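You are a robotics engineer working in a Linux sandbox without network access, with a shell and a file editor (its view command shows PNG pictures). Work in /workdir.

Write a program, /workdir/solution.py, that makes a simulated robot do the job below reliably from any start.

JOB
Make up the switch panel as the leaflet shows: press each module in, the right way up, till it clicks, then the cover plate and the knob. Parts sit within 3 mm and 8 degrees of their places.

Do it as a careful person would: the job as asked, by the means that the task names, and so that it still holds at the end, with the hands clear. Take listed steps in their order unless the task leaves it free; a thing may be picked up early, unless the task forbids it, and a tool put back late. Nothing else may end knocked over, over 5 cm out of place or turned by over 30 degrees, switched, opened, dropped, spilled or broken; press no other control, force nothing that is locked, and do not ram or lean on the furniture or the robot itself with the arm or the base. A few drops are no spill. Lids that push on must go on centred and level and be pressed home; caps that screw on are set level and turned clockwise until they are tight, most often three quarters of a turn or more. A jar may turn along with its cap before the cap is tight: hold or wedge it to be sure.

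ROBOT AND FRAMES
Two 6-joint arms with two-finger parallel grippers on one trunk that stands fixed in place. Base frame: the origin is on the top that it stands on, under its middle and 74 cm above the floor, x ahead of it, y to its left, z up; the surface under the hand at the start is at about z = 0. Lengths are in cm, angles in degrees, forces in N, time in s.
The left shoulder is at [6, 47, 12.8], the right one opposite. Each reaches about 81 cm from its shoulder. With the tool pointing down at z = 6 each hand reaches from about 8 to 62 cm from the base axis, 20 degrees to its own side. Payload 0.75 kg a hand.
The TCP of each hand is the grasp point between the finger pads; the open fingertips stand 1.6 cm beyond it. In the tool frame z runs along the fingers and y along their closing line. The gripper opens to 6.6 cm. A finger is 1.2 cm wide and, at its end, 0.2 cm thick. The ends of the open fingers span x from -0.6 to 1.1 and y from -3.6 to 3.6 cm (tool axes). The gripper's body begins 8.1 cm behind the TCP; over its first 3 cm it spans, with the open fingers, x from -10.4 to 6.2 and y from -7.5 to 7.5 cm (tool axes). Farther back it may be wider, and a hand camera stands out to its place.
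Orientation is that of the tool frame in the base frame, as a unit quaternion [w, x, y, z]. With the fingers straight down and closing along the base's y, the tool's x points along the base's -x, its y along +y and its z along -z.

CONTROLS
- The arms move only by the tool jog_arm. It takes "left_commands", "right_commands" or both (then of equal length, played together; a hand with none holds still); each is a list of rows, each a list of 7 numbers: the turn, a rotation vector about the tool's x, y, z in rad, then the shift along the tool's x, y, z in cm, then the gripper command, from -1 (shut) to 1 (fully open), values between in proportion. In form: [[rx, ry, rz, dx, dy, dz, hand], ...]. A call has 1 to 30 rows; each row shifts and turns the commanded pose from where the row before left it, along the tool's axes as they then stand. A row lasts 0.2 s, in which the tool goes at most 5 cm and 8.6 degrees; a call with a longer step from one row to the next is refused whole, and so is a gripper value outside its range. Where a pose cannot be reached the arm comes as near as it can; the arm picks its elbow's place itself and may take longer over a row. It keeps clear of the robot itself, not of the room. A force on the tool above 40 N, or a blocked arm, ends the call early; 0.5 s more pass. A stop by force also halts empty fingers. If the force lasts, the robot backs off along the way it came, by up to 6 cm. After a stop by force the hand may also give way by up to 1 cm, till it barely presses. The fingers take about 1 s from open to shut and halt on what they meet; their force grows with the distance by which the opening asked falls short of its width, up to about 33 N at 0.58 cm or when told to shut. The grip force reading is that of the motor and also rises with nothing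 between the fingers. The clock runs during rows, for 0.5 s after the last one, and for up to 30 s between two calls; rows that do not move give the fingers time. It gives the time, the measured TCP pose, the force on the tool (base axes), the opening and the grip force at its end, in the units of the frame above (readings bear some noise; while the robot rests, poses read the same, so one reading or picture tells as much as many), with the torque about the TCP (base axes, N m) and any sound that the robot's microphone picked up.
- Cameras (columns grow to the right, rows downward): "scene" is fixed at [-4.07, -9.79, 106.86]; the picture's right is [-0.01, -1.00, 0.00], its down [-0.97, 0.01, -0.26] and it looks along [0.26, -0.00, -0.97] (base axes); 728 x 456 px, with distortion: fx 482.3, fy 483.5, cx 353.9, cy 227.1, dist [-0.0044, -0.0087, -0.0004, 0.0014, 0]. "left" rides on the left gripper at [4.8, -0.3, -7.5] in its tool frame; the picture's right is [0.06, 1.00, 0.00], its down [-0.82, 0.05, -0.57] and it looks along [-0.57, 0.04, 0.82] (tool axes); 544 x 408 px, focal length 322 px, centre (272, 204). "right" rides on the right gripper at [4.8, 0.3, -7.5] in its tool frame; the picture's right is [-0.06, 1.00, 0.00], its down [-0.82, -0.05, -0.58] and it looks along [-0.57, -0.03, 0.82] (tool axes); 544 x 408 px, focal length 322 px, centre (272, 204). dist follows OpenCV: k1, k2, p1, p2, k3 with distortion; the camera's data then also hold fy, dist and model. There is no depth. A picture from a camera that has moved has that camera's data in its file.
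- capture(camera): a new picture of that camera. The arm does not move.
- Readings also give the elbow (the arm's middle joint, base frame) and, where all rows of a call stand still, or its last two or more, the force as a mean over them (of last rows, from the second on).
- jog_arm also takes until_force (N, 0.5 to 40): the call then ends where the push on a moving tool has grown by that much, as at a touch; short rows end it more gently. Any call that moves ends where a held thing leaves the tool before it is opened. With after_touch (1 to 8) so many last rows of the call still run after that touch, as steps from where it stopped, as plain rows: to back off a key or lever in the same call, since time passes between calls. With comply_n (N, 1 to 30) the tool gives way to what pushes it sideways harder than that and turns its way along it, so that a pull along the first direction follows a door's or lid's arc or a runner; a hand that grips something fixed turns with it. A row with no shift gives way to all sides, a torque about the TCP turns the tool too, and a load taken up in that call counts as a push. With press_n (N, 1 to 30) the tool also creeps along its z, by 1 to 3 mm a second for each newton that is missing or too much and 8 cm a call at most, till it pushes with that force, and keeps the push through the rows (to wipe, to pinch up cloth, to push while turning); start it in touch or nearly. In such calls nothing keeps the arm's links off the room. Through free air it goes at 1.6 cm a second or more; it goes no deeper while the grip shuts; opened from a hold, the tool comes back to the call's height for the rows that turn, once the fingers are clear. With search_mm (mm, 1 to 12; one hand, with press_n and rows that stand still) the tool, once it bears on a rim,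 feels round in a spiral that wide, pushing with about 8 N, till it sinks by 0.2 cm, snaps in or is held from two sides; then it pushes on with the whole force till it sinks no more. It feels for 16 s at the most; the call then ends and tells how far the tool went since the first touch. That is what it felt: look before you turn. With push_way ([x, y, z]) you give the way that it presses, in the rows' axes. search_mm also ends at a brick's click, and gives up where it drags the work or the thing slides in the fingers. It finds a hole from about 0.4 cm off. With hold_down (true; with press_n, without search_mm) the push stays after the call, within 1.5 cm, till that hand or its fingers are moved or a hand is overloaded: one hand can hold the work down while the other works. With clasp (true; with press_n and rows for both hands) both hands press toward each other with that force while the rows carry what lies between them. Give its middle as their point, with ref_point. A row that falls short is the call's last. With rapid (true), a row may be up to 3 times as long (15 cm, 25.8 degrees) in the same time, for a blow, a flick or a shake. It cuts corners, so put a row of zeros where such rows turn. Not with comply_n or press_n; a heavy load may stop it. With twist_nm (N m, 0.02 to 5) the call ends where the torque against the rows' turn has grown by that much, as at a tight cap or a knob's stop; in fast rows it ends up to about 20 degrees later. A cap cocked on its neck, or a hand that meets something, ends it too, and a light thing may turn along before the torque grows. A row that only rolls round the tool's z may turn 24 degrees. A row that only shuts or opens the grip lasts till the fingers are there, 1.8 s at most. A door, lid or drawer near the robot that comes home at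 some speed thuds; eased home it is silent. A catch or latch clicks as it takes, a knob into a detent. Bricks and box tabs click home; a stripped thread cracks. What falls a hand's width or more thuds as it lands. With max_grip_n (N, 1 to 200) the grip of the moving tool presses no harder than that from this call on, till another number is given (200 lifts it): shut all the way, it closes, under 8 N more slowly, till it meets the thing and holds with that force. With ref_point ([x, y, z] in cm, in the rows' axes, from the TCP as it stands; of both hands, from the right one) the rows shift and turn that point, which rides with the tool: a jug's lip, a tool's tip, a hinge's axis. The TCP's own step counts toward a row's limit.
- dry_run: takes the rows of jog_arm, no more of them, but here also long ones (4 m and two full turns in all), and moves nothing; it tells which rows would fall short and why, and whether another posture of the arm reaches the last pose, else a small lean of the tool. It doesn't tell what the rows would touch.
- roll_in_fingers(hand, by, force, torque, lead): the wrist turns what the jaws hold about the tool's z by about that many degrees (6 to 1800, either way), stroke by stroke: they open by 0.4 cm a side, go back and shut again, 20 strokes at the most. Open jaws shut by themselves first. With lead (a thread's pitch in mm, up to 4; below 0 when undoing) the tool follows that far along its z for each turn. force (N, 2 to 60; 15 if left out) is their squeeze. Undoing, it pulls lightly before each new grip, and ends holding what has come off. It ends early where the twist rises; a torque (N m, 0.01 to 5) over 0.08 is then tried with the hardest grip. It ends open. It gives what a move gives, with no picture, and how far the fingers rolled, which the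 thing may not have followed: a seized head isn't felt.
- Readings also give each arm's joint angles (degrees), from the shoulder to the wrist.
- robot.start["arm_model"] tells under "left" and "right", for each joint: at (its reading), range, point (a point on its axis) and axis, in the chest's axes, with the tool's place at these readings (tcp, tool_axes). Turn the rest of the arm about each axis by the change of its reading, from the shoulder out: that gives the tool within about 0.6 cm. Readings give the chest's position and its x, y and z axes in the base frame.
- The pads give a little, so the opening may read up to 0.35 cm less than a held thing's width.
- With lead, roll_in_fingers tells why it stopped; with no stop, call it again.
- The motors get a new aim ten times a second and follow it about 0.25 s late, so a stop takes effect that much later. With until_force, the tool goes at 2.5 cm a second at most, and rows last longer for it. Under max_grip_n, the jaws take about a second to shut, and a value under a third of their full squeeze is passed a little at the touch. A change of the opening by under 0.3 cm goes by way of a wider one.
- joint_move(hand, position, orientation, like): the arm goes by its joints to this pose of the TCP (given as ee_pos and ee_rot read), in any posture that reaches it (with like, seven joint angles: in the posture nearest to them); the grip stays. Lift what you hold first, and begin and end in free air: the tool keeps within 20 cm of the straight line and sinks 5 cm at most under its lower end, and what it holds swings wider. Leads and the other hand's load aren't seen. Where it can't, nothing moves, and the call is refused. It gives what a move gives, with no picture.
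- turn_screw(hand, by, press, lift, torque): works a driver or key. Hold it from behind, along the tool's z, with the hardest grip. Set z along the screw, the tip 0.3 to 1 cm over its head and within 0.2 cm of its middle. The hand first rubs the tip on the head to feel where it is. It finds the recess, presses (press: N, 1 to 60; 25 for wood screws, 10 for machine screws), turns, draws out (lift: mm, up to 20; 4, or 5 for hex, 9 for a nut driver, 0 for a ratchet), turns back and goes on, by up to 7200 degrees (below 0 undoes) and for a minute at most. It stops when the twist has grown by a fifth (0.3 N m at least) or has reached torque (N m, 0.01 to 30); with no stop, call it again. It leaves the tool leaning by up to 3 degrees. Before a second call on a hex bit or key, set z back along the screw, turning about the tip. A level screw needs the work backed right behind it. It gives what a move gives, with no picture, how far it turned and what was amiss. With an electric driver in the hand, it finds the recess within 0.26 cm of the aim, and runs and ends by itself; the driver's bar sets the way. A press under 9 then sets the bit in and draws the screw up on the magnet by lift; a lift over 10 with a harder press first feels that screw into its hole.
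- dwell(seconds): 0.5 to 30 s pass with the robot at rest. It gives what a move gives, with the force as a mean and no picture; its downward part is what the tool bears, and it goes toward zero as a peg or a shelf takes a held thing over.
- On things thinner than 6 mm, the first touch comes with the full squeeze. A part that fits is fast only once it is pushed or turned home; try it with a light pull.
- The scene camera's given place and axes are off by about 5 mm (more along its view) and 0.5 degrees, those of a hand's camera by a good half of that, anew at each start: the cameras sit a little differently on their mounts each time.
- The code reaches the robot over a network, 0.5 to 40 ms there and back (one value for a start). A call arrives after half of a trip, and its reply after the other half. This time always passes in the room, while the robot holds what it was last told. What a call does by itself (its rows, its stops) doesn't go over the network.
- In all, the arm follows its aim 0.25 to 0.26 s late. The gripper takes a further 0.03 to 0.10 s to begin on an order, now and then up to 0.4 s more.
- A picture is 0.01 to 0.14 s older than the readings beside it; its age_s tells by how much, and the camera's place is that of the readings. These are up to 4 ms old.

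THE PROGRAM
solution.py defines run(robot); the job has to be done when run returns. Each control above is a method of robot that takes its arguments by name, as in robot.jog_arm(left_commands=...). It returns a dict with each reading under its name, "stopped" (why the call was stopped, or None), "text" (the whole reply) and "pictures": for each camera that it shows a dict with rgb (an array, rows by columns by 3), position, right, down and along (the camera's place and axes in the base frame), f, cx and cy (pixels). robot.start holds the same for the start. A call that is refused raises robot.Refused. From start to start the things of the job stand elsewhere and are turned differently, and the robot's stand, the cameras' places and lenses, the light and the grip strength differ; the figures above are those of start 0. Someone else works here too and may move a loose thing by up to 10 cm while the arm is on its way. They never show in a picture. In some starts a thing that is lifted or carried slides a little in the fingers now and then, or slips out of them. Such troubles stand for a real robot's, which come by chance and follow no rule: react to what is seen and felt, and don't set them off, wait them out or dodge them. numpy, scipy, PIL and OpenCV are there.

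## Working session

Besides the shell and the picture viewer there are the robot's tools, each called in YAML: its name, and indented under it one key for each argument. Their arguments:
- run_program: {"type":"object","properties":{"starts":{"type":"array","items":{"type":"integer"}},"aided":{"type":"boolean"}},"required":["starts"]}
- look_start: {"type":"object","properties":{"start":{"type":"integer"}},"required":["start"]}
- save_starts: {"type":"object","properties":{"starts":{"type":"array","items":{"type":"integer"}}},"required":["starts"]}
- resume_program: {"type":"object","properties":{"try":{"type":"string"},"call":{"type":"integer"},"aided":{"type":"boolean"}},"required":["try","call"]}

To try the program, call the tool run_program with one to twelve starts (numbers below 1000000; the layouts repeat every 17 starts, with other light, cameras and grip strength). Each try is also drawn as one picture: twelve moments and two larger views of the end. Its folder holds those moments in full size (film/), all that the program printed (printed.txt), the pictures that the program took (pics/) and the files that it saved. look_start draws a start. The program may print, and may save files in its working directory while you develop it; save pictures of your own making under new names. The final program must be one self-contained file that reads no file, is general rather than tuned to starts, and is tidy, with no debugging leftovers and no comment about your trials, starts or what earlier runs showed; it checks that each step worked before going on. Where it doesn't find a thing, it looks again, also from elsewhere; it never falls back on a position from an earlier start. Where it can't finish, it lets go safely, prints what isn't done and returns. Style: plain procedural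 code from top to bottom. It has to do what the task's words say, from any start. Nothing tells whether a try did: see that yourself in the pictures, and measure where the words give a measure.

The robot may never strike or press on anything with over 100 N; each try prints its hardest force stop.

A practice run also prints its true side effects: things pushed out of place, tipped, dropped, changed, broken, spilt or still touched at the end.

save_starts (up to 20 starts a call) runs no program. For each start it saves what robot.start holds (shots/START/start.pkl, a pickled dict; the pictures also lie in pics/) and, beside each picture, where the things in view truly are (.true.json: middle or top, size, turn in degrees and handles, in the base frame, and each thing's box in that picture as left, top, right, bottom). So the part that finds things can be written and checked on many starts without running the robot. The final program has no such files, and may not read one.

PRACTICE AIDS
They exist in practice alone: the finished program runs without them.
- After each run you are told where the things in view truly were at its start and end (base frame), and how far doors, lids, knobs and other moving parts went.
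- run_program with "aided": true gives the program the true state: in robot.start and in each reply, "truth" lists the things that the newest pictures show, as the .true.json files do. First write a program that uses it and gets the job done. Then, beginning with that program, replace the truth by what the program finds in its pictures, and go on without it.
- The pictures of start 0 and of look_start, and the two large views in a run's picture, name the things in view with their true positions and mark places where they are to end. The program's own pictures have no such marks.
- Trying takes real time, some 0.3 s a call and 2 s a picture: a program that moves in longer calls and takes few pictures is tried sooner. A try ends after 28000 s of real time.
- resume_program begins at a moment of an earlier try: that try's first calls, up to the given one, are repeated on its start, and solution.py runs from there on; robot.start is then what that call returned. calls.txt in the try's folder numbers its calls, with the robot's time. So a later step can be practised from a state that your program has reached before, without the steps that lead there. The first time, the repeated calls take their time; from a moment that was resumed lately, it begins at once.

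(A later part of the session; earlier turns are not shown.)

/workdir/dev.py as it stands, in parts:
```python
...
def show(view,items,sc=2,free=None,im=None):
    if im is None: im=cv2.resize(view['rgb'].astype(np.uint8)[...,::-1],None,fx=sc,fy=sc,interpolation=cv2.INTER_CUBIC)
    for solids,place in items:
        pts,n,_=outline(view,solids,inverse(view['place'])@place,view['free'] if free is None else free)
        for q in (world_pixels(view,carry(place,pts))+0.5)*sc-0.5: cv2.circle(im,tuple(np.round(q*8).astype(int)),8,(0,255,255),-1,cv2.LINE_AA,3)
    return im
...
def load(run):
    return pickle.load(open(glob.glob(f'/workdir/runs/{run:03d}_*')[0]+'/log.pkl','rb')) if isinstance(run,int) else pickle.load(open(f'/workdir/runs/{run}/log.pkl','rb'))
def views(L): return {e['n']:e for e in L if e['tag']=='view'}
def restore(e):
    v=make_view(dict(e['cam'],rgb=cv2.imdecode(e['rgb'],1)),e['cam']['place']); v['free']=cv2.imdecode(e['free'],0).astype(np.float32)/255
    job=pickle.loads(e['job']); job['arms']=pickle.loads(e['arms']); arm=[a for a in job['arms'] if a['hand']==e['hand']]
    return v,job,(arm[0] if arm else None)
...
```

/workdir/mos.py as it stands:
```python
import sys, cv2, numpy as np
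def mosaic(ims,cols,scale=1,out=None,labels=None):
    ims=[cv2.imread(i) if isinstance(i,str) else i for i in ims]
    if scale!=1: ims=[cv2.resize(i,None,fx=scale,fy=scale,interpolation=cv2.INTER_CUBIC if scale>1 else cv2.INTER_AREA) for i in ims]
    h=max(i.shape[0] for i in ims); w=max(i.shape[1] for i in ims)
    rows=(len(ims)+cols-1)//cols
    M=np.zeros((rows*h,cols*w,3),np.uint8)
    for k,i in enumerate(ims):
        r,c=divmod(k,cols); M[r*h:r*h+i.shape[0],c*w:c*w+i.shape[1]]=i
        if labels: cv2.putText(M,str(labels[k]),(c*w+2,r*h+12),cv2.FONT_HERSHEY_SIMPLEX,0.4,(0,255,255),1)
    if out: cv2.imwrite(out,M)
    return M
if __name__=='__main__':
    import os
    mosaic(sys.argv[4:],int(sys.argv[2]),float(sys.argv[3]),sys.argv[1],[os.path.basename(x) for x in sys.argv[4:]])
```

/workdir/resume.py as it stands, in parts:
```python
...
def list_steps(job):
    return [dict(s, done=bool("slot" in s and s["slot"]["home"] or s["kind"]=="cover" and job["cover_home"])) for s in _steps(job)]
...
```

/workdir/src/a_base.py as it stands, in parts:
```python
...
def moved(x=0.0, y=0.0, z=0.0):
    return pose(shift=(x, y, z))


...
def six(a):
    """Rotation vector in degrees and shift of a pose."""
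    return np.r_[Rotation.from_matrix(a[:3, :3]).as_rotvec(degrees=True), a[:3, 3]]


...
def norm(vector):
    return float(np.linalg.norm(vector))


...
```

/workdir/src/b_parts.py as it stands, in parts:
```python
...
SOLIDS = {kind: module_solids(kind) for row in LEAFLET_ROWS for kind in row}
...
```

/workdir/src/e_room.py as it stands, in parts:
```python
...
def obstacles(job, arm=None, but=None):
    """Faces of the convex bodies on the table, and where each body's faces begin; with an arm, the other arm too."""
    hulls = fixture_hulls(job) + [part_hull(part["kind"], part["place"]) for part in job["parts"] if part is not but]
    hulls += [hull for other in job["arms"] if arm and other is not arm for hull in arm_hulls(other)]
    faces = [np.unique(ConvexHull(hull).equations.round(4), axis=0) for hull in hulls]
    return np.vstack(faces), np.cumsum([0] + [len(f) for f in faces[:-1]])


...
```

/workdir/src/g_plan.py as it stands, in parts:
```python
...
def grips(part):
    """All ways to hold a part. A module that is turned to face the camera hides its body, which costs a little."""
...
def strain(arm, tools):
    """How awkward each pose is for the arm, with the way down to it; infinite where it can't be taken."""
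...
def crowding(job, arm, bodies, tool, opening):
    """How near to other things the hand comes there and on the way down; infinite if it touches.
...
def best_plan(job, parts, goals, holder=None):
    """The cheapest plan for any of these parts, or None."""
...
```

run_program:
  starts: [5,6,8,10]
  aided: true

```text
start 5: the program ran to its end; ended at 1914 s after 1019 calls; force stops 0; side effects: none; picture: runs/019_start5/film.png
truly, at the start (base frame, cm): plain rocker module middle [12.4, 3.9, 1.7], turned 66.0 degrees; plain rocker module middle [25.5, -31.3, 1.7], turned 92.0 degrees; plain rocker module middle [33.3, 20.4, 1.7], turned 3.0 degrees; plain rocker module middle [42.8, 5.5, 1.7], turned -173.0 degrees; red-lit rocker module middle [16.8, -28.0, 1.8], turned -19.0 degrees; blank module middle [23.4, 8.8, 1.5], turned -160.0 degrees; fan regulator module middle [40.6, -1.7, 2.1], turned 29.0 degrees; black charger module middle [34.7, 11.5, 1.5], turned -144.0 degrees; amber lamp module middle [24.5, -41.7, 1.7], turned 156.0 degrees; red-lit rocker module middle [11.6, -3.1, 1.8], turned 173.0 degrees; socket module middle [30.6, 2.6, 1.5], turned -95.0 degrees; red-lit rocker module middle [27.0, -53.7, 1.8], turned 65.0 degrees; socket module middle [43.7, 15.8, 1.5], turned -107.0 degrees; grey regulator knob middle [11.0, 18.4, 0.8], turned -133.0 degrees; white cover plate middle [39.5, -37.2, 2.0], turned -89.0 degrees; leaflet middle [60.4, -13.9, 13.3], turned -87.0 degrees
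truly, at the end (base frame, cm): plain rocker module middle [31.2, -7.1, 4.8], turned -90.0 degrees; plain rocker module middle [31.2, -13.9, 4.7], turned -90.0 degrees; plain rocker module middle [31.2, -9.4, 4.7], turned -90.0 degrees; plain rocker module middle [31.2, -11.6, 4.9], turned -90.0 degrees; red-lit rocker module middle [23.9, -18.4, 4.9], turned -90.0 degrees; blank module middle [31.2, -18.4, 4.5], turned -90.0 degrees; fan regulator module middle [31.2, -21.8, 5.1], turned -90.0 degrees; black charger module middle [23.9, -7.1, 4.5], turned -90.0 degrees; amber lamp module middle [23.9, -9.4, 4.7], turned -90.0 degrees; red-lit rocker module middle [23.9, -11.6, 4.8], turned -90.0 degrees; socket module middle [23.8, -15.0, 4.5], turned -90.0 degrees; red-lit rocker module middle [31.2, -16.1, 4.8], turned -90.0 degrees; socket module middle [23.8, -21.7, 4.5], turned -90.0 degrees; grey regulator knob middle [11.0, 18.4, 0.8], turned -133.0 degrees; white cover plate middle [27.5, -15.0, 5.6], turned 90.0 degrees; beech plate rest middle [39.5, -37.2, 0.8], turned -89.0 degrees
Not done: knob
wall 1745 cpu 163 sim 1914 calls 1019

start 6: the program ran to its end; ended at 1922 s after 998 calls; force stops 0; side effects: none; picture: runs/019_start6/film.png
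truly, at the start (base frame, cm): plain rocker module middle [12.0, -7.4, 1.7], turned 130.0 degrees; plain rocker module middle [11.6, -26.1, 1.7], turned -158.0 degrees; plain rocker module middle [28.7, 13.6, 1.7], turned 91.0 degrees; plain rocker module middle [41.4, 7.6, 1.7], turned 160.0 degrees; red-lit rocker module middle [17.2, -29.5, 1.8], turned -28.0 degrees; blank module middle [16.1, 7.8, 1.5], turned -148.0 degrees; fan regulator module middle [41.6, -5.0, 2.1], turned 156.0 degrees; black charger module middle [23.8, 8.5, 1.5], turned 58.0 degrees; amber lamp module middle [18.8, -36.3, 1.7], turned -25.0 degrees; red-lit rocker module middle [14.0, 1.5, 1.8], turned -115.0 degrees; socket module middle [31.6, 5.1, 1.5], turned -93.0 degrees; red-lit rocker module middle [19.4, -57.0, 1.8], turned 48.0 degrees; socket module middle [53.3, 7.5, 1.5], turned 71.0 degrees; grey regulator knob middle [26.6, 26.7, 0.8], turned 115.0 degrees; white cover plate middle [35.4, -46.7, 2.0], turned -88.0 degrees; leaflet middle [56.5, -19.1, 13.3], turned -89.0 degrees
truly, at the end (base frame, cm): plain rocker module middle [31.2, -9.4, 4.7], turned -90.0 degrees; plain rocker module middle [31.2, -7.1, 4.7], turned -90.0 degrees; plain rocker module middle [31.2, -13.9, 4.7], turned -90.0 degrees; plain rocker module middle [31.2, -11.6, 4.7], turned -90.0 degrees; red-lit rocker module middle [23.9, -11.6, 4.8], turned -90.0 degrees; blank module middle [31.2, -18.4, 4.5], turned -90.0 degrees; fan regulator module middle [31.2, -21.7, 5.1], turned -90.0 degrees; black charger module middle [23.9, -7.1, 4.5], turned -90.0 degrees; amber lamp module middle [23.9, -9.4, 4.7], turned 90.0 degrees; red-lit rocker module middle [31.2, -16.1, 4.8], turned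 -90.0 degrees; socket module middle [23.8, -15.0, 4.5], turned -90.0 degrees; red-lit rocker module middle [23.9, -18.4, 4.8], turned -90.0 degrees; socket module middle [23.9, -21.7, 4.5], turned -90.0 degrees; grey regulator knob middle [26.6, 26.7, 0.8], turned 115.0 degrees; white cover plate middle [27.5, -15.0, 5.6], turned 90.0 degrees; beech plate rest middle [35.4, -46.7, 0.8], turned -88.0 degrees
Not done: knob
wall 1692 cpu 173 sim 1922 calls 998

start 8: the program ran to its end; ended at 2288 s after 1640 calls; force stops 1, the hardest at 40 N; side effects: sp socket10 is still touched; picture: runs/019_start8/film.png
truly, at the start (base frame, cm): plain rocker module middle [22.0, 8.0, 1.7], turned 176.0 degrees; plain rocker module middle [7.0, -34.8, 1.7], turned -11.0 degrees; plain rocker module middle [15.0, 24.2, 1.7], turned -119.0 degrees; plain rocker module middle [36.6, 17.5, 1.7], turned 84.0 degrees; red-lit rocker module middle [2.5, -20.8, 1.8], turned 90.0 degrees; blank module middle [22.8, 19.4, 1.5], turned -87.0 degrees; fan regulator module middle [39.0, 9.0, 2.1], turned -63.0 degrees; black charger module middle [29.3, 11.6, 1.5], turned 172.0 degrees; amber lamp module middle [12.8, -29.4, 1.7], turned -116.0 degrees; red-lit rocker module middle [3.3, 11.4, 1.8], turned 65.0 degrees; socket module middle [37.7, -1.3, 1.5], turned -174.0 degrees; red-lit rocker module middle [-4.0, -37.4, 1.8], turned -179.0 degrees; socket module middle [35.3, 24.9, 1.5], turned 171.0 degrees; grey regulator knob middle [8.8, 17.4, 0.8], turned -133.0 degrees; white cover plate middle [29.2, -35.7, 2.0], turned -87.0 degrees; beech plate rest middle [29.2, -35.7, 0.8], turned -87.0 degrees
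truly, at the end (base frame, cm): plain rocker module middle [26.2, -4.4, 4.8], turned -90.0 degrees; plain rocker module middle [7.0, -34.8, 1.7], turned -11.0 degrees; plain rocker module middle [26.2, -2.1, 4.7], turned -90.0 degrees; plain rocker module middle [26.2, -6.6, 4.7], turned -90.0 degrees; red-lit rocker module middle [26.2, -11.1, 4.8], turned -90.0 degrees; blank module middle [26.2, -13.4, 4.6], turned -90.0 degrees; fan regulator module middle [26.1, -16.8, 5.1], turned -90.0 degrees; black charger module middle [18.9, -2.1, 4.5], turned -90.0 degrees; amber lamp module middle [18.9, -4.3, 4.8], turned -90.0 degrees; red-lit rocker module middle [18.7, -7.5, 6.3], turned -90.0 degrees; socket module middle [30.8, -47.1, 24.8], turned 151.0 degrees; red-lit rocker module middle [19.5, 11.3, 1.8], turned 61.0 degrees; socket module middle [35.3, 24.9, 1.5], turned 171.0 degrees; grey regulator knob middle [8.8, 17.4, 0.8], turned -133.0 degrees; white cover plate middle [29.2, -35.7, 2.0], turned -87.0 degrees; beech plate rest middle [29.2, -35.7, 0.8], turned -87.0 degrees
Not done: plain, red, socket, red, socket, cover, knob
wall 2510 cpu 157 sim 2288 calls 1640

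start 10: the program ran to its end; ended at 1368 s after 748 calls; force stops 0; side effects: none; picture: runs/019_start10/film.png
truly, at the start (base frame, cm): plain rocker module middle [11.8, 0.2, 1.7], turned -75.0 degrees; plain rocker module middle [15.7, -21.3, 1.7], turned 136.0 degrees; plain rocker module middle [26.3, 35.4, 1.7], turned -143.0 degrees; plain rocker module middle [29.4, 25.9, 1.7], turned -105.0 degrees; red-lit rocker module middle [23.2, -19.9, 1.8], turned -41.0 degrees; blank module middle [4.8, 15.8, 1.5], turned -135.0 degrees; fan regulator module middle [41.5, 6.6, 2.1], turned -94.0 degrees; black charger module middle [35.6, 22.2, 1.5], turned -156.0 degrees; amber lamp module middle [11.5, -28.1, 1.7], turned -88.0 degrees; red-lit rocker module middle [13.0, 18.3, 1.8], turned -133.0 degrees; socket module middle [29.5, 13.1, 1.5], turned -91.0 degrees; red-lit rocker module middle [6.7, -35.2, 1.8], turned -111.0 degrees; socket module middle [42.3, 27.1, 1.5], turned 129.0 degrees; grey regulator knob middle [11.1, 25.0, 0.8], turned -112.0 degrees; white cover plate middle [34.4, -36.5, 2.0], turned -85.0 degrees; beech plate rest middle [34.4, -36.5, 0.8], turned -85.0 degrees
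truly, at the end (base frame, cm): plain rocker module middle [31.2, -3.9, 4.7], turned -90.0 degrees; plain rocker module middle [31.2, -1.6, 4.7], turned -90.0 degrees; plain rocker module middle [31.2, 0.6, 4.8], turned -90.0 degrees; plain rocker module middle [31.2, 2.8, 4.8], turned -90.0 degrees; red-lit rocker module middle [31.2, -6.1, 4.8], turned -90.0 degrees; blank module middle [31.2, -8.4, 4.6], turned -90.0 degrees; fan regulator module middle [31.1, -11.8, 5.1], turned -90.0 degrees; black charger module middle [23.9, 2.9, 4.5], turned -90.0 degrees; amber lamp module middle [23.9, 0.6, 4.7], turned -90.0 degrees; red-lit rocker module middle [23.9, -1.7, 4.8], turned -90.0 degrees; socket module middle [23.9, -5.0, 4.5], turned -90.0 degrees; red-lit rocker module middle [23.9, -8.4, 4.8], turned -90.0 degrees; socket module middle [23.8, -11.8, 4.5], turned -90.0 degrees; grey regulator knob middle [11.1, 25.0, 0.8], turned -112.0 degrees; white cover plate middle [27.5, -5.0, 5.6], turned 90.0 degrees; beech plate rest middle [34.4, -36.5, 0.8], turned -85.0 degrees
Not done: knob
wall 1175 cpu 122 sim 1368 calls 748
```

```bash
cd /workdir; grep -n "STEP knob" runs/019_start10/trace.txt; sed -n '/STEP knob/,$p' runs/019_start10/trace.txt | cut -c1-200 | head -50; grep -h -E "LOOK FURTHER|LOST|STOPPED|REFUSED|DID NOT|OUT OF|pop" runs/019_start{5,6,10}/trace.txt | cut -c1-150 | awk '{print $3,$4,$5}' | sort | uniq -c
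```

```text
546: 518  847.3 STEP knob
654: 632 1107.8 STEP knob
 518  847.3 STEP knob
 518  847.3 LOOK FURTHER knob 0
 520  852.4 extra capture {'taken': ''}
 520  852.4 parts [('regulator', -5.0, -60.0)]
 520  852.4 LOOK FURTHER knob [ -5.5  -59.54   1.7 ]
 520  852.4 LOOK FURTHER knob 45
 523  858.3 extra capture {'taken': ''}
 523  858.3 parts [('regulator', -5.0, -60.0), ('knob', 10.0, 25.0)]
 523  858.3 LOOK FURTHER knob [ 9.88 25.32  1.18]
 526  866.7 extra capture {'taken': ''}
 526  866.7 plan knob 11.67 left [10.14 25.25] 2.36 [ -0.    -0.   -90.    -0.    -0.28   1.9 ] [10. -8.  0.] None
 528  869.4 extra capture {'taken': ''}
 528  869.4 track knob 0.92 [-0.03 -0.02 -2.   -0.01 -0.04 -0.18]
 528  869.4 LOOK FURTHER knob -45
 531  877.4 extra capture {'taken': ''}
 531  877.4 parts [('regulator', -5.0, -60.0)]
 531  877.4 LOOK FURTHER knob [ -6.  -56.    1.5]
 531  877.4 LOOK FURTHER knob [ -6.  -42.    1.5]
 535  894.2 extra capture {'taken': ''}
 535  894.2 LOOK FURTHER knob [ -6.  -28.    1.5]
 537  901.0 extra capture {'taken': ''}
 537  901.0 LOOK FURTHER knob [ -6.  -14.    1.5]
 539  904.4 extra capture {'taken': ''}
 539  904.4 LOOK FURTHER knob [-6.   0.   1.5]
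 542  917.0 extra capture {'taken': ''}
 542  917.0 LOOK FURTHER knob [-6.  14.   1.5]
 545  925.9 extra capture {'taken': ''}
 545  925.9 LOOK FURTHER knob [-6.  28.   1.5]
 547  928.6 extra capture {'taken': ''}
 547  928.6 plan knob 11.67 left [ 9.99 25.09] 2.36 [ -0.    -0.   -30.     0.24  -0.14   1.9 ] [10. -8.  0.] None
 549  934.5 extra capture {'taken': ''}
 549  934.5 track knob 0.88 [-0.15 -0.33  4.    0.05 -0.03 -0.18]
 549  934.5 LOOK FURTHER knob [-6.  42.   1.5]
 552  945.5 extra capture {'taken': ''}
 552  945.5 LOOK FURTHER knob [-6.  56.   1.5]
 552  945.5 LOOK FURTHER knob [ 8.  56.   1.5]
 556  964.9 extra capture {'taken': ''}
 556  964.9 LOOK FURTHER knob [ 8.  42.   1.5]
 556  964.9 LOOK FURTHER knob [ 8.  28.   1.5]
 559  978.7 extra capture {'taken': ''}
 559  978.7 plan knob 11.67 left [10.25 25.11] 2.36 [ -0.    -0.   -90.    -0.    -0.28   1.9 ] [10. -8.  0.] None
 561  982.4 extra capture {'taken': ''}
 561  982.4 track knob 0.86 [-0.03 -0.02 -0.   -0.01 -0.05 -0.2 ]
 561  982.4 LOOK FURTHER knob [ 8.  14.   1.5]
 563  984.8 extra capture {'taken': ''}
 563  984.8 LOOK FURTHER knob [8.  0.  1.5]
 565  987.6 extra capture {'taken': ''}
 565  987.6 LOOK FURTHER knob [  8.  -14.    1.5]
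 568  998.0 extra capture {'taken': ''}
 568  998.0 LOOK FURTHER knob [  8.  -28.    1.5]
      1 DID NOT FOLLOW
      1 LOOK FURTHER charger
    291 LOOK FURTHER knob
      4 LOOK FURTHER plain
     80 LOOK FURTHER red
      1 LOST red 2.16
      1 STOPPED jog_arm stopped
      1 extra jog_arm {'heard':
```

```bash
cd /workdir && grep -E "STEP|plan|LOOK FURTHER|LOST|STOPPED|REFUSED|DID NOT|OUT OF|pop|parts" runs/019_start8/trace.txt | cut -c1-200 | head -120
```

```text
  39   90.8 parts [('cover', 30.0, -36.0), ('socket', 36.0, 25.0), ('socket', 38.0, -2.0), ('regulator', 40.0, 9.0), ('plain', 22.0, 8.0), ('blank', 23.0, 19.0), ('red', 4.0, 11.0), ('plain', 15.0, 24
  39   90.8 STEP plain
  39   90.8 plan plain 5.73 left [15.37 23.83] 4.50 [ 0.   -8.    0.    0.25  0.    2.86] [26.7  -2.42  4.4 ] 0
  48  111.2 plan plain 5.77 left held 4.50 [ 0.28 -8.19 -0.02  0.11 -0.01  2.84] [26.7  -2.42  4.4 ] 0
  68  138.9 STEP plain
  68  138.9 plan plain 6.10 left [22.45  7.75] 4.50 [ 0.   -8.    0.    0.25  0.    2.86] [26.67 -4.67  4.4 ] 0
  76  152.7 plan plain 7.11 left held 4.50 [ 0.15 -8.35 -0.09  0.35 -0.04  2.7 ] [26.67 -4.67  4.4 ] 0
  99  187.1 STEP plain
  99  187.1 plan plain 7.62 left [37.03 17.32] 4.50 [ 0.   -8.    0.    0.25  0.    2.86] [26.65 -6.92  4.4 ] 0
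 108  204.4 plan plain 7.28 left held 4.50 [ 0.38 -8.25 -0.36  0.12 -0.01  2.83] [26.65 -6.92  4.4 ] 0
 131  241.3 STEP plain
 131  241.3 LOOK FURTHER plain 0
 133  247.3 parts [('cover', 30.0, -36.0), ('blank', 23.0, 19.0), ('red', 4.0, 11.0), ('socket', 36.0, 25.0), ('socket', 38.0, -2.0), ('regulator', 40.0, 9.0), ('amber', 13.0, -30.0), ('red', 3.0, -21
 219  247.3 LOOK FURTHER plain [ -3.25 -37.98   1.7 ]
 222  263.2 LOOK FURTHER plain [  3.12 -21.25   1.68]
 224  267.2 LOOK FURTHER plain [ 13.16 -29.47   1.7 ]
 226  269.4 LOOK FURTHER plain [ 29.78 -35.88   2.  ]
 228  272.3 LOOK FURTHER plain [38.15 -1.5   1.67]
 230  275.8 LOOK FURTHER plain [-8.42 -5.71  1.7 ]
 233  284.6 LOOK FURTHER plain [29.66 11.4   1.7 ]
 236  294.5 LOOK FURTHER plain 45
 239  301.2 parts [('cover', 30.0, -36.0), ('blank', 23.0, 19.0), ('red', 4.0, 11.0), ('socket', 36.0, 25.0), ('red', -4.0, -37.0), ('blank', 7.0, -34.0), ('red', 3.0, -21.0), ('amber', 13.0, -30.0), 
 239  301.2 plan knob 17.38 left [ 8.78 16.43] 2.36 [  0.   -45.     0.    -0.58   0.     1.78] [48. 14.  0.] None
 242  319.4 LOOK FURTHER plain -45
 245  328.0 parts [('cover', 30.0, -36.0), ('blank', 23.0, 19.0), ('red', 4.0, 11.0), ('socket', 36.0, 25.0), ('red', -4.0, -37.0), ('blank', 7.0, -34.0), ('red', 3.0, -21.0), ('amber', 13.0, -30.0), 
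 245  328.0 plan blank 20.51 right [-3.89 -9.16] 4.50 [-49.61   0.   173.03  -0.87   0.     3.49] [  4. -12.   0.] None
 249  346.5 LOOK FURTHER plain [ -6.  -56.    1.5]
 249  346.5 LOOK FURTHER plain [ -6.  -42.    1.5]
 251  353.4 LOOK FURTHER plain [ -6.  -28.    1.5]
 253  359.0 LOOK FURTHER plain [ -6.  -14.    1.5]
 255  361.8 LOOK FURTHER plain [-6.   0.   1.5]
 258  373.0 LOOK FURTHER plain [-6.  14.   1.5]
 261  382.2 LOOK FURTHER plain [-6.  28.   1.5]
 263  384.5 LOOK FURTHER plain [-6.  42.   1.5]
 265  390.0 LOOK FURTHER plain [-6.  56.   1.5]
 265  390.0 LOOK FURTHER plain [ 8.  56.   1.5]
 269  408.4 LOOK FURTHER plain [ 8.  42.   1.5]
 269  408.4 LOOK FURTHER plain [ 8.  28.   1.5]
 272  421.4 LOOK FURTHER plain [ 3.81 11.16  1.7 ]
 274  424.4 LOOK FURTHER plain [ 8.  14.   1.5]
 276  426.6 LOOK FURTHER plain [8.  0.  1.5]
 278  430.0 LOOK FURTHER plain [  8.  -14.    1.5]
 281  440.3 LOOK FURTHER plain [  8.  -28.    1.5]
 283  443.2 LOOK FURTHER plain [  8.  -42.    1.5]
 283  443.2 LOOK FURTHER plain [  8.  -56.    1.5]
 285  447.6 LOOK FURTHER plain [ 22.  -56.    1.5]
 287  451.9 LOOK FURTHER plain [ 22.  -42.    1.5]
 289  454.7 LOOK FURTHER plain [ 22.  -28.    1.5]
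 291  457.1 LOOK FURTHER plain [ 22.  -14.    1.5]
 293  459.2 LOOK FURTHER plain [22.   0.   1.5]
 296  468.7 LOOK FURTHER plain [22.  14.   1.5]
 298  471.0 LOOK FURTHER plain [22.  28.   1.5]
 300  475.5 LOOK FURTHER plain [22.  42.   1.5]
 302  480.6 LOOK FURTHER plain [22.  56.   1.5]
 304  484.9 LOOK FURTHER plain [36.  56.   1.5]
 306  487.0 LOOK FURTHER plain [36.  42.   1.5]
 308  489.1 LOOK FURTHER plain [36.  28.   1.5]
 310  491.9 LOOK FURTHER plain [36.  14.   1.5]
 312  494.2 LOOK FURTHER plain [ 36.  -14.    1.5]
 315  502.5 LOOK FURTHER plain [ 36.  -28.    1.5]
 317  504.8 LOOK FURTHER plain [ 36.  -42.    1.5]
 319  506.8 LOOK FURTHER plain [ 36.  -56.    1.5]
 321  508.9 LOOK FURTHER plain [ 50.  -56.    1.5]
 323  510.9 LOOK FURTHER plain [ 50.  -42.    1.5]
 326  517.4 LOOK FURTHER plain [ 50.  -28.    1.5]
 330  527.0 LOOK FURTHER plain [ 50.  -14.    1.5]
 332  529.1 LOOK FURTHER plain [50.   0.   1.5]
 336  539.9 LOOK FURTHER plain [50.  14.   1.5]
 339  547.1 LOOK FURTHER plain [50.  28.   1.5]
 341  549.3 LOOK FURTHER plain [50.  42.   1.5]
 343  551.4 LOOK FURTHER plain [50.  56.   1.5]
 345  553.6 STEP red
 370  553.6 plan red 5.77 right [  2.88 -20.84] 4.50 [ 0.   -0.    0.    0.28  0.    2.82] [ 26.6  -11.42   4.4 ] 0
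 380  575.1 plan red 5.80 right held 4.50 [ 0.27 -0.29 -0.08  0.25  0.05  2.86] [ 26.6  -11.42   4.4 ] 0
 383  583.4 plan red 11.75 right held 4.50 [-0.06 22.43 -0.02  0.38 -0.04  1.91] [  4. -14.   0.] None
 387  597.1 plan red 8.78 right held 4.50 [ 0.13 -0.57  0.06  0.23  0.07  2.89] [ 26.6  -11.42   4.4 ] 0
 391  610.6 plan red 8.96 right held 4.50 [-0.08 32.93 -0.16 -0.03  0.13  3.22] [ 26.6  -11.42   4.4 ] 0
 393  613.5 plan red 10.01 right held 4.50 [ 0.13 -0.44 -0.01  0.22  0.06  2.88] [  4. -14.   0.] None
 395  618.6 plan red 12.04 right held 4.50 [-0.66 23.93  0.23  0.04  0.04  2.52] [  4. -14.   0.] None
 399  629.0 plan red 10.08 right held 4.50 [-0.7  -0.38 -0.27  0.21  0.1   2.9 ] [  4. -14.   0.] None
 410  649.7 plan red 5.00 right [  3.99 -14.63] 4.50 [  0.    -0.   180.    -0.28   0.     2.82] [ 26.6  -11.42   4.4 ] 0
 419  667.0 plan red 5.00 right held 4.50 [  -0.29   -0.07 -179.94   -0.06    0.04    2.83] [ 26.6  -11.42   4.4 ] 0
 444  706.7 STEP blank
 499  706.7 plan blank 11.50 left [23.38 18.98] 4.50 [  0.    -0.   180.    -0.28   0.     2.82] [22.  8.  0.] None
 508  727.4 plan blank 11.50 left held 4.50 [  -0.41    0.02 -179.97   -0.24    0.01    2.73] [22.  8.  0.] None
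 562  739.5 plan blank 6.59 right [21.95  8.12] 4.50 [ 0.   -8.    0.    0.25  0.    2.86] [ 26.58 -13.67   4.4 ] 1
 571  761.4 plan blank 6.33 right held 4.50 [-0.2  -8.4   0.23  0.14  0.    2.77] [ 26.58 -13.67   4.4 ] 1
 594  793.8 STEP regulator
 594  793.8 plan regulator 11.50 left [39.51  8.56] 4.50 [ 0.   -0.    0.    0.28  0.    2.82] [22.  8.  0.] None
 604  813.5 plan regulator 11.52 left held 4.50 [ 0.2  -0.11  0.02  0.12 -0.02  2.72] [22.  8.  0.] None
 612  826.9 plan regulator 6.56 right [21.94  8.13] 4.50 [ 12.56  -0.   179.56  -0.25   0.     2.86] [ 26.54 -17.05   4.4 ] 0
 621  847.0 plan regulator 5.22 right held 4.50 [ 12.19   0.13 179.48  -0.18  -0.01   2.9 ] [ 26.54 -17.05   4.4 ] 0
 641  875.3 STEP charger
 641  875.3 plan charger 5.32 left [29.77 11.42] 4.50 [ 0.   -0.    0.    0.28  0.    2.82] [19.4  -2.35  4.4 ] 0
 650  894.4 plan charger 5.74 left held 4.50 [-0.27 -0.17  0.03  0.4   0.01  2.73] [19.4  -2.35  4.4 ] 0
 676  935.1 STEP amber
 677  935.1 plan amber 5.00 right [ 13.1  -29.55] 4.50 [ 0.   -0.    0.    0.28  0.    2.82] [19.38 -4.6   4.4 ] 1
 687  953.2 plan amber 5.44 right held 4.50 [-0.02  0.16 -0.03  0.24  0.01  2.75] [19.38 -4.6   4.4 ] 1
 708  982.5 STEP red
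 784  982.5 plan red 12.44 left [ 3.77 11.44] 4.50 [0.   8.   0.   0.31 0.   2.78] [20. 12.  0.] None
 795 1009.6 plan red 11.08 left held 4.50 [ 0.    7.74 -0.27  0.2   0.01  2.87] [20. 12.  0.] None
 862 1022.6 plan red 5.90 left [19.89 12.05] 4.50 [ 0.   -8.    0.    0.25  0.    2.86] [19.35 -6.85  4.4 ] 0
 870 1036.7 plan red 5.26 left held 4.50 [-0.02 -8.14 -0.03  0.06  0.02  2.93] [19.35 -6.85  4.4 ] 0
 910 1110.2 parts [('cover', 30.0, -36.0), ('blank', 7.0, -34.0), ('red', -4.0, -37.0), ('socket', 38.0, -2.0), ('socket', 36.0, 25.0), ('knob', 9.0, 17.0)]
1012 1110.2 plan red 17.39 right [ -3.74 -37.26] 2.20 [ 12.56  12.56 -89.36  -0.    -1.89   3.5 ] [  4. -14.   0.] None
1021 1133.7 plan red 11.01 right held 2.20 [ 12.58  12.6  -89.03   0.01  -1.87   3.3 ] [  4. -14.   0.] None
1029 1150.8 plan red 5.00 right [  3.98 -14.16] 4.50 [  0.    -0.   180.    -0.28   0.     2.82] [19.35 -6.85  4.4 ] 0
1037 1164.3 plan red 5.01 right held 4.50 [  -0.25    0.11 -179.84   -0.16    0.06    2.86] [19.35 -6.85  4.4 ] 0
1045 1176.7 plan red 12.76 right held 4.50 [ -35.91    0.48 -175.55    0.02    0.05    2.45] [20. 12.  0.] None
1054 1192.5 plan red 5.87 left [19.88 11.61] 4.50 [ 0.   -8.    0.    0.25  0.    2.86] [19.35 -6.85  4.4 ] 0
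1067 1222.7 plan red 6.12 left held 4.50 [-0.23 -8.26 -0.06  0.33 -0.    2.81] [19.35 -6.85  4.4 ] 0
1083 1249.3 plan red 8.44 left held 4.50 [-0.52 -9.95 -0.28  0.18  0.04  2.93] [19.35 -6.85  4.4 ] 0
1105 1285.6 plan red 21.60 left held 4.50 [ -1.12 -44.57   0.68  -0.32   0.11   2.19] [38.  6.  0.] None
1114 1301.9 plan red 9.60 right [37.83  6.12] 4.50 [ 37.42  -0.   176.07   0.07  -0.     3.46] [19.35 -6.85  4.4 ] 0
1123 1322.6 plan red 7.10 right held 4.50 [ -37.94    0.55 -175.64    0.09   -0.01    3.47] [19.35 -6.85  4.4 ] 0
1146 1361.9 plan red 10.12 right held 4.50 [ -38.1     0.63 -175.58    0.12   -0.      3.46] [19.35 -6.85  4.4 ] 0
1197 1450.2 plan red 19.82 right held 4.50 [ -66.47    0.52 -167.18    0.62    0.04    2.98] [  4. -14.   0.] None
1206 1468.3 plan red 8.00 right [  4. -14.] 4.50 [  0.    -0.   180.    -0.28   0.     2.82] [19.35 -6.85  4.4 ] 0
1222 1496.0 plan red 8.00 right held 4.50 [ -0.02   0.03 179.92  -0.2    0.05   3.  ] [19.35 -6.85  4.4 ] 0
1252 1548.0 plan red 11.01 right held 4.50 [  -0.01    0.12 -179.95   -0.12    0.05    2.95] [19.35 -6.85  4.4 ] 0
```

```bash
cd /workdir && cat t36.py; ls shots; cat > t40.py <<'E'
from dev import *
L=load('019_start10'); V=views(L)
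print([n for n in V if 515<n<535])
v,job,arm=restore(V[531]); print([(p['kind'],six(p['place']),p['blur']) for p in job['parts']], job['failed'])
st=list_steps(job)[-1]; st['tries']=0
part=[p for p in job['parts'] if p['kind']=='knob'][0]
goals=[job["frame"] @ target @ moved(z=st["clear"]) for target in st["targets"]]
class R: 
    Refused=KeyError
    def dry_run(s,**k): return {'text':'every row is in reach'}
for a in job['arms']: a['robot']=R()
m=best_plan(job,[part],goals); print(m and (m['cost'],m['goal']))
b=obstacles(job,but=part)
for g in grips(part):
    t=part['place']@g['tool']
    s=strain(job['arms'][0],t)
    if s<2: print(six(g['tool']),s,crowding(job,job['arms'][0],b,t,3.76))
E
python3 t40.py
```

```text
exec(open('dev.py').read())
import collections
def trace(*a): pass
NAME={'plain':'plain','red-l':'red','blank':'blank','fan r':'regulator','black':'charger','amber':'amber','socke':'socket','grey ':'knob'}
C=collections.Counter(); bad=[]; t0=time.time(); nv=0
for run in sys.argv[1:]:
    L=load(run)
    for e in L:
        if e['tag']!='view' or not e['job']: continue
        v,job,arm=restore(e)
        if 'leaflet' not in job or not e['truth'] or arm and (arm['held'] or len(arm['sightings'])<5): continue
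        if arm and norm((v['place']-job['frame'])[:2,3])<13 and e['n']>45: continue
        hulls=fixture_hulls(job)+[h for o in job['arms'] if o is not arm for h in arm_hulls(o)]
        if not arm and not job['cover_home']: find_cover(job,v); hulls=fixture_hulls(job)+[h for o in job['arms'] for h in arm_hulls(o)]
        cov=[t for t in e['truth'] if 'cover' in t['name']]
        free=blocked(v,hulls+[part_hull('cover',p['place']) for p in job['parts'] if p['kind']=='cover'],2)
        found=find_parts(v,free); nv+=1; used=set()
        for t in e['truth']:
            if t['name'][:5] not in NAME or t['centre'][2]>3: continue
            c=np.array(t['centre']); d=norm(c-v['place'][:3,3]); loc=carry(inverse(v['place']),c+disc(2.0,0))
            vis=loc[:,2].min()>3 and sample(free,pixels(v,loc)[None]).min()>0.99
            band='scene' if not arm else 'near' if d<16 else 'mid' if d<27 else 'far'
            m=[p for p in found if norm(place_of(p)-c)<2.8]; kind=NAME[t['name'][:5]]
            if m:
                p=min(m,key=lambda p:norm(place_of(p)-c)); used.add(id(p)); sym={'knob':1,'blank':180,'amber':180}.get(kind,360)
                r='lying' if p['place'][2,2]<0.9 and t['tilt']<20 else 'kind' if p['kind']!=kind else 'yaw' if kind!='knob' and abs((heading(p['place'])-t['yaw']+sym/2)%sym-sym/2)>15 else 'ok'
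            else: r='miss'
            if vis or r not in('miss','ok'): 
                C[band,r if vis else 'part-'+r]+=1
                if r!='ok' and vis and band in('near','mid'): bad.append(f"{run}:{e['n']} {band} {kind} {r} {vis} "+(f"{p['kind']} e{p['edges']:.2f} m{p['match']:.2f} b{p['blur']:.2f}" if m else ''))
        for p in found:
            if id(p) not in used: C['scene' if not arm else 'hand','ghost']+=1; bad.append(f"{run}:{e['n']} ghost {p['kind']} {p['place'][:2,3]} e{p['edges']:.2f} m{p['match']:.2f} b{p['blur']:.2f} up{p['place'][2,2]:.1f}")
print(nv,'views %.2f s each'%((time.time()-t0)/nv)); 
for b in ('near','mid','far','scene','hand'): print(b,{k[1]:n for k,n in C.items() if k[0]==b})
print('\n'.join(bad[:int(__import__('os').environ.get('N',25))]))
0
1
10
11
12
13
14
15
16
2
24
25
26
27
3
4
5
6
7
8
9
[518, 520, 523, 526, 528, 531]
[('regulator', array([ -0.04,  -0.  , -15.02,  -5.5 , -59.54,  -0.  ]), 0.5956040515637531), ('knob', array([-0.39,  0.01,  1.52, 10.06, 25.25, -0.69]), 0.06296765151643044)] []
None
```

```bash
cd /workdir && grep -E "errors|parts|frame" runs/019_start10/trace.txt | cut -c1-420 | head; cat > t40.py <<'E'
from dev import *
L=load('019_start10'); V=views(L)
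v,job,arm=restore(V[531]); part=[p for p in job['parts'] if p['kind']=='knob'][0]
ims=[]
for n in (526,528):
    v,job,arm=restore(V[n]); im=show(v,[(SOLIDS['knob'],part['place'])],sc=2); ims.append(im)
    print([(p['kind'],six(p['place'])) for p in job['parts']],[t['centre'] for t in V[n]['truth'] if 'knob' in t['name']])
mosaic(ims,2,0.8,'v/a.png')
E
python3 t40.py
```

```text
   5    6.2 frame 0.51 1.00 [  0.    -0.   -89.71  28.61  -4.67   5.15]
  22   45.9 errors [ 0.74  0.29  0.68 -6.81  3.41  5.3   0.31  0.19  0.01  0.33 -0.18  0.15] [  0.    -0.   -88.77  27.32  -3.75   5.16]
  38   86.8 errors [ 1.32  0.03  0.26 -0.75  0.05 -0.21 -0.18  0.39  0.24 -0.02 -0.29  0.14] [  0.    -0.   -89.17  26.49  -4.51   5.06]
  40   92.0 parts [('cover', 33.0, -36.0), ('socket', 28.0, 14.0), ('socket', 41.0, 28.0), ('plain', 28.0, 26.0), ('regulator', 41.0, 7.0), ('plain', 25.0, 36.0), ('amber', 11.0, -28.0), ('red', 6.0, -35.0), ('plain', 15.0, -21.0), ('red', 22.0, -19.0), ('plain', 11.0, 1.0), ('red', 12.0, 19.0), ('blank', 4.0, 16.0), ('charger', 35.0, 23.0), ('regulator', -5.0, -60.0)]
 278  467.6 parts [('cover', 33.0, -36.0), ('regulator', -5.0, -60.0), ('red', 12.0, 18.0), ('socket', 28.0, 14.0), ('socket', 41.0, 28.0), ('amber', 11.0, -28.0), ('red', 6.0, -35.0), ('charger', 35.0, 23.0)]
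 520  852.4 parts [('regulator', -5.0, -60.0)]
 523  858.3 parts [('regulator', -5.0, -60.0), ('knob', 10.0, 25.0)]
 531  877.4 parts [('regulator', -5.0, -60.0)]
 634 1110.5 parts [('regulator', -5.0, -60.0)]
 637 1118.1 parts [('regulator', -5.0, -60.0)]
[('regulator', array([ -0.04,  -0.  , -15.02,  -5.5 , -59.54,  -0.  ])), ('knob', array([-88.93,  48.05,  95.2 ,  10.31,  24.65,   1.12]))] [[11.1, 25.0, 0.8]]
[('regulator', array([ -0.04,  -0.  , -15.02,  -5.5 , -59.54,  -0.  ])), ('knob', array([-0.16, -0.02, -0.04, 10.14, 25.25, -0.28]))] [[11.1, 25.0, 0.8]]
```

View /workdir/v/a.png

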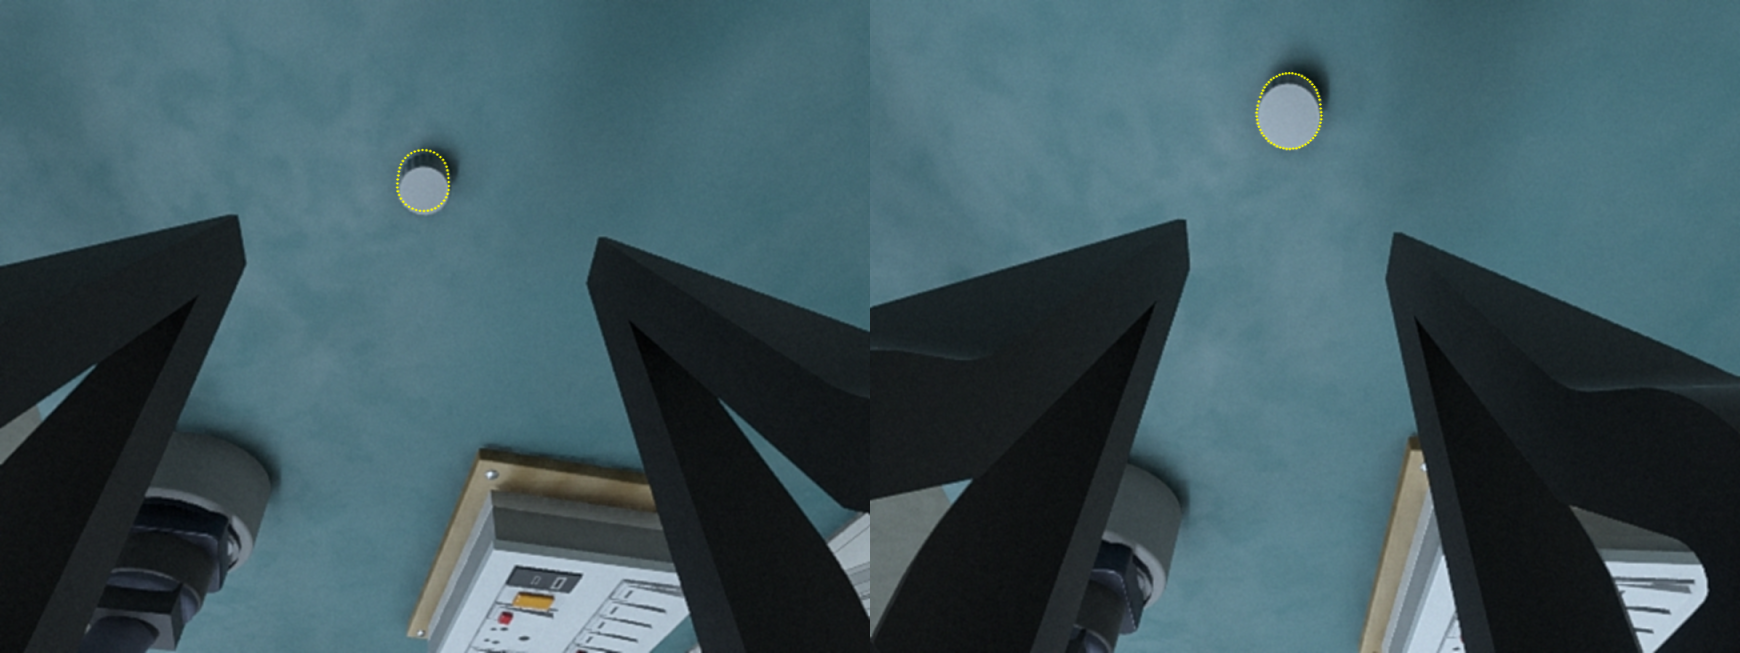

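```bash
cd /workdir && cat > t41.py <<'E'
from dev import *
ims=[]
for run in ['014_start4','014_start11','011_start0','013_start3','019_start5','019_start6','019_start8']:
    try: L=load(run)
    except Exception as e: print(run,e); continue
    c=[]
    for e in L:
        if e['tag']!='view' or not e['hand'] or not e['truth'] or not e['job']: continue
        t=[t for t in e['truth'] if 'knob' in t['name']]
        if not t: continue
        d=norm(np.array(t[0]['centre'])-e['cam']['place'][:3,3]); c.append((d,e,t[0]))
    c.sort(key=lambda x:x[0])
    for d,e,t in c[:1]+c[4:6]:
        im=cv2.imdecode(e['rgb'],1)[...,::-1]; b=t['box']; u,v=int((b[0]+b[2])/2),int((b[1]+b[3])/2); r=int(322*2/d)
        im=np.pad(im,((100,100),(100,100),(0,0)))[100+v-r:100+v+r,100+u-r:100+u+r]
        im=np.ascontiguousarray(cv2.resize(im,(240,240),interpolation=cv2.INTER_CUBIC)); cv2.putText(im,f'{run[-6:]} {e["n"]} d{d:.0f}',(3,14),0,0.45,(0,255,255),1); ims.append(im)
    print(run,c[0][2] if c else None)
mosaic(ims,6,1,'v/a.png')
E
python3 t41.py
```

```text
Traceback (most recent call last):
  File "/workdir/t41.py", line 14, in <module>
    im=cv2.imdecode(e['rgb'],1)[...,::-1]; b=t['box']; u,v=int((b[0]+b[2])/2),int((b[1]+b[3])/2); r=int(322*2/d)
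                                             ~^^^^^^^
KeyError: 'box'
```

View /workdir/v/a.png

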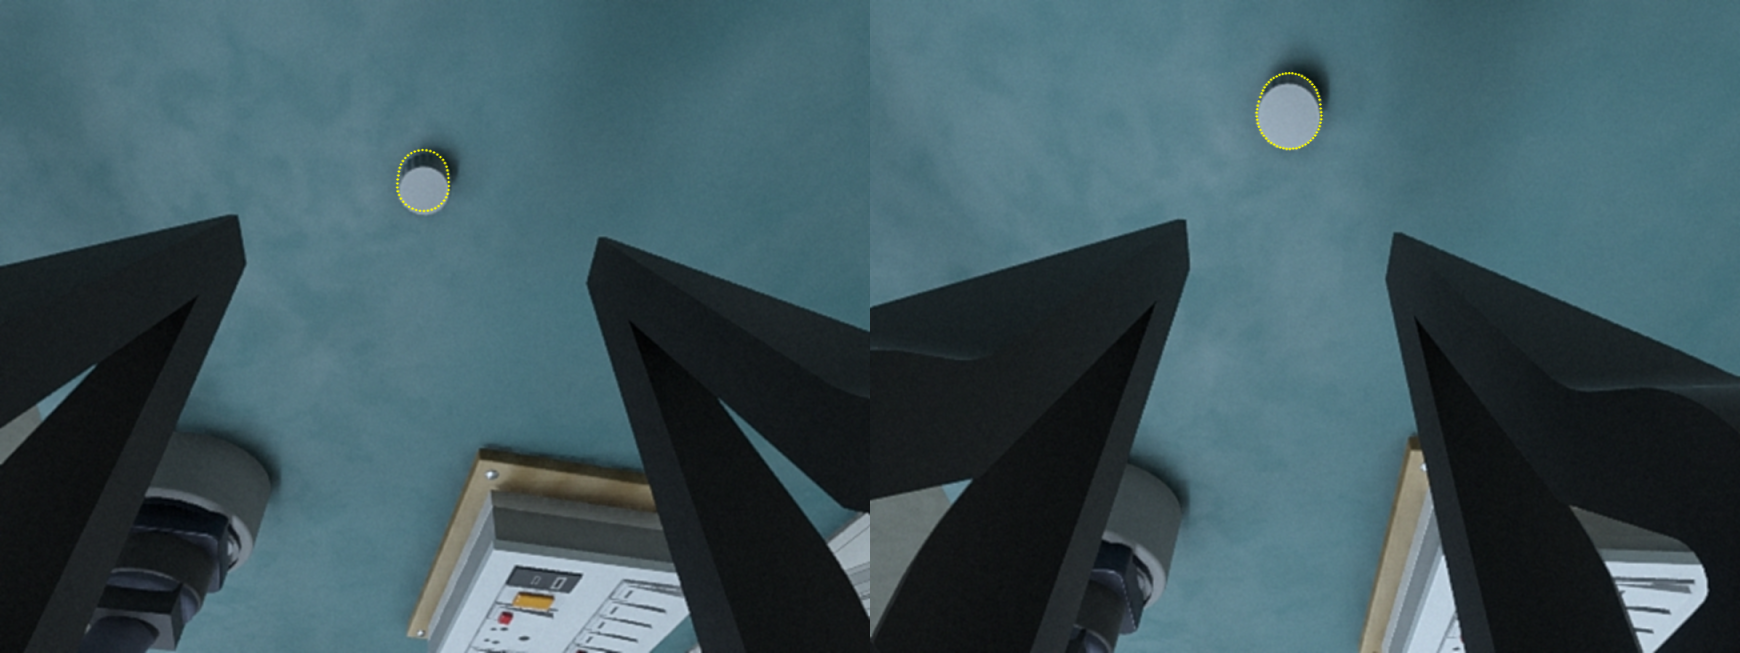

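```bash
cd /workdir && sed -i "s/b=t\['box'\]; u,v=int((b\[0\]+b\[2\])\/2),int((b\[1\]+b\[3\])\/2); r=int(322\*2\/d)/u,v=np.clip(world_pixels(e['cam'],np.array(t['centre'])).astype(int),0,[543,407]); r=min(99,int(322*3\/d))/" t41.py && python3 t41.py
```

```text
014_start4 {'name': 'grey regulator knob', 'centre': [31.0, -11.7, 12.7], 'size': [2.4, 2.4, 1.6], 'yaw': -131.0, 'tilt': 0, 'foot_top_z': [11.9, 13.5]}
014_start11 {'name': 'grey regulator knob', 'centre': [31.2, -1.8, 12.3], 'size': [2.4, 2.4, 1.6], 'yaw': -23.0, 'tilt': 0, 'foot_top_z': [11.5, 13.1]}
011_start0 {'name': 'grey regulator knob', 'centre': [7.8, 22.0, 0.8], 'size': [2.4, 2.4, 1.6], 'yaw': -98.0, 'tilt': 0, 'foot_top_z': [0.0, 1.6]}
013_start3 {'name': 'grey regulator knob', 'centre': [31.3, -1.7, 12.8], 'size': [2.4, 2.4, 1.6], 'yaw': 134.0, 'tilt': 1, 'foot_top_z': [12.0, 13.6]}
019_start5 {'name': 'grey regulator knob', 'centre': [11.0, 18.4, 0.8], 'size': [2.4, 2.4, 1.6], 'yaw': -133.0, 'tilt': 0, 'foot_top_z': [0.0, 1.6]}
019_start6 {'name': 'grey regulator knob', 'centre': [26.6, 26.7, 0.8], 'size': [2.4, 2.4, 1.6], 'yaw': 115.0, 'tilt': 0, 'foot_top_z': [0.0, 1.6]}
019_start8 {'name': 'grey regulator knob', 'centre': [8.8, 17.4, 0.8], 'size': [2.4, 2.4, 1.6], 'yaw': -133.0, 'tilt': 0, 'foot_top_z': [0.0, 1.6]}
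```

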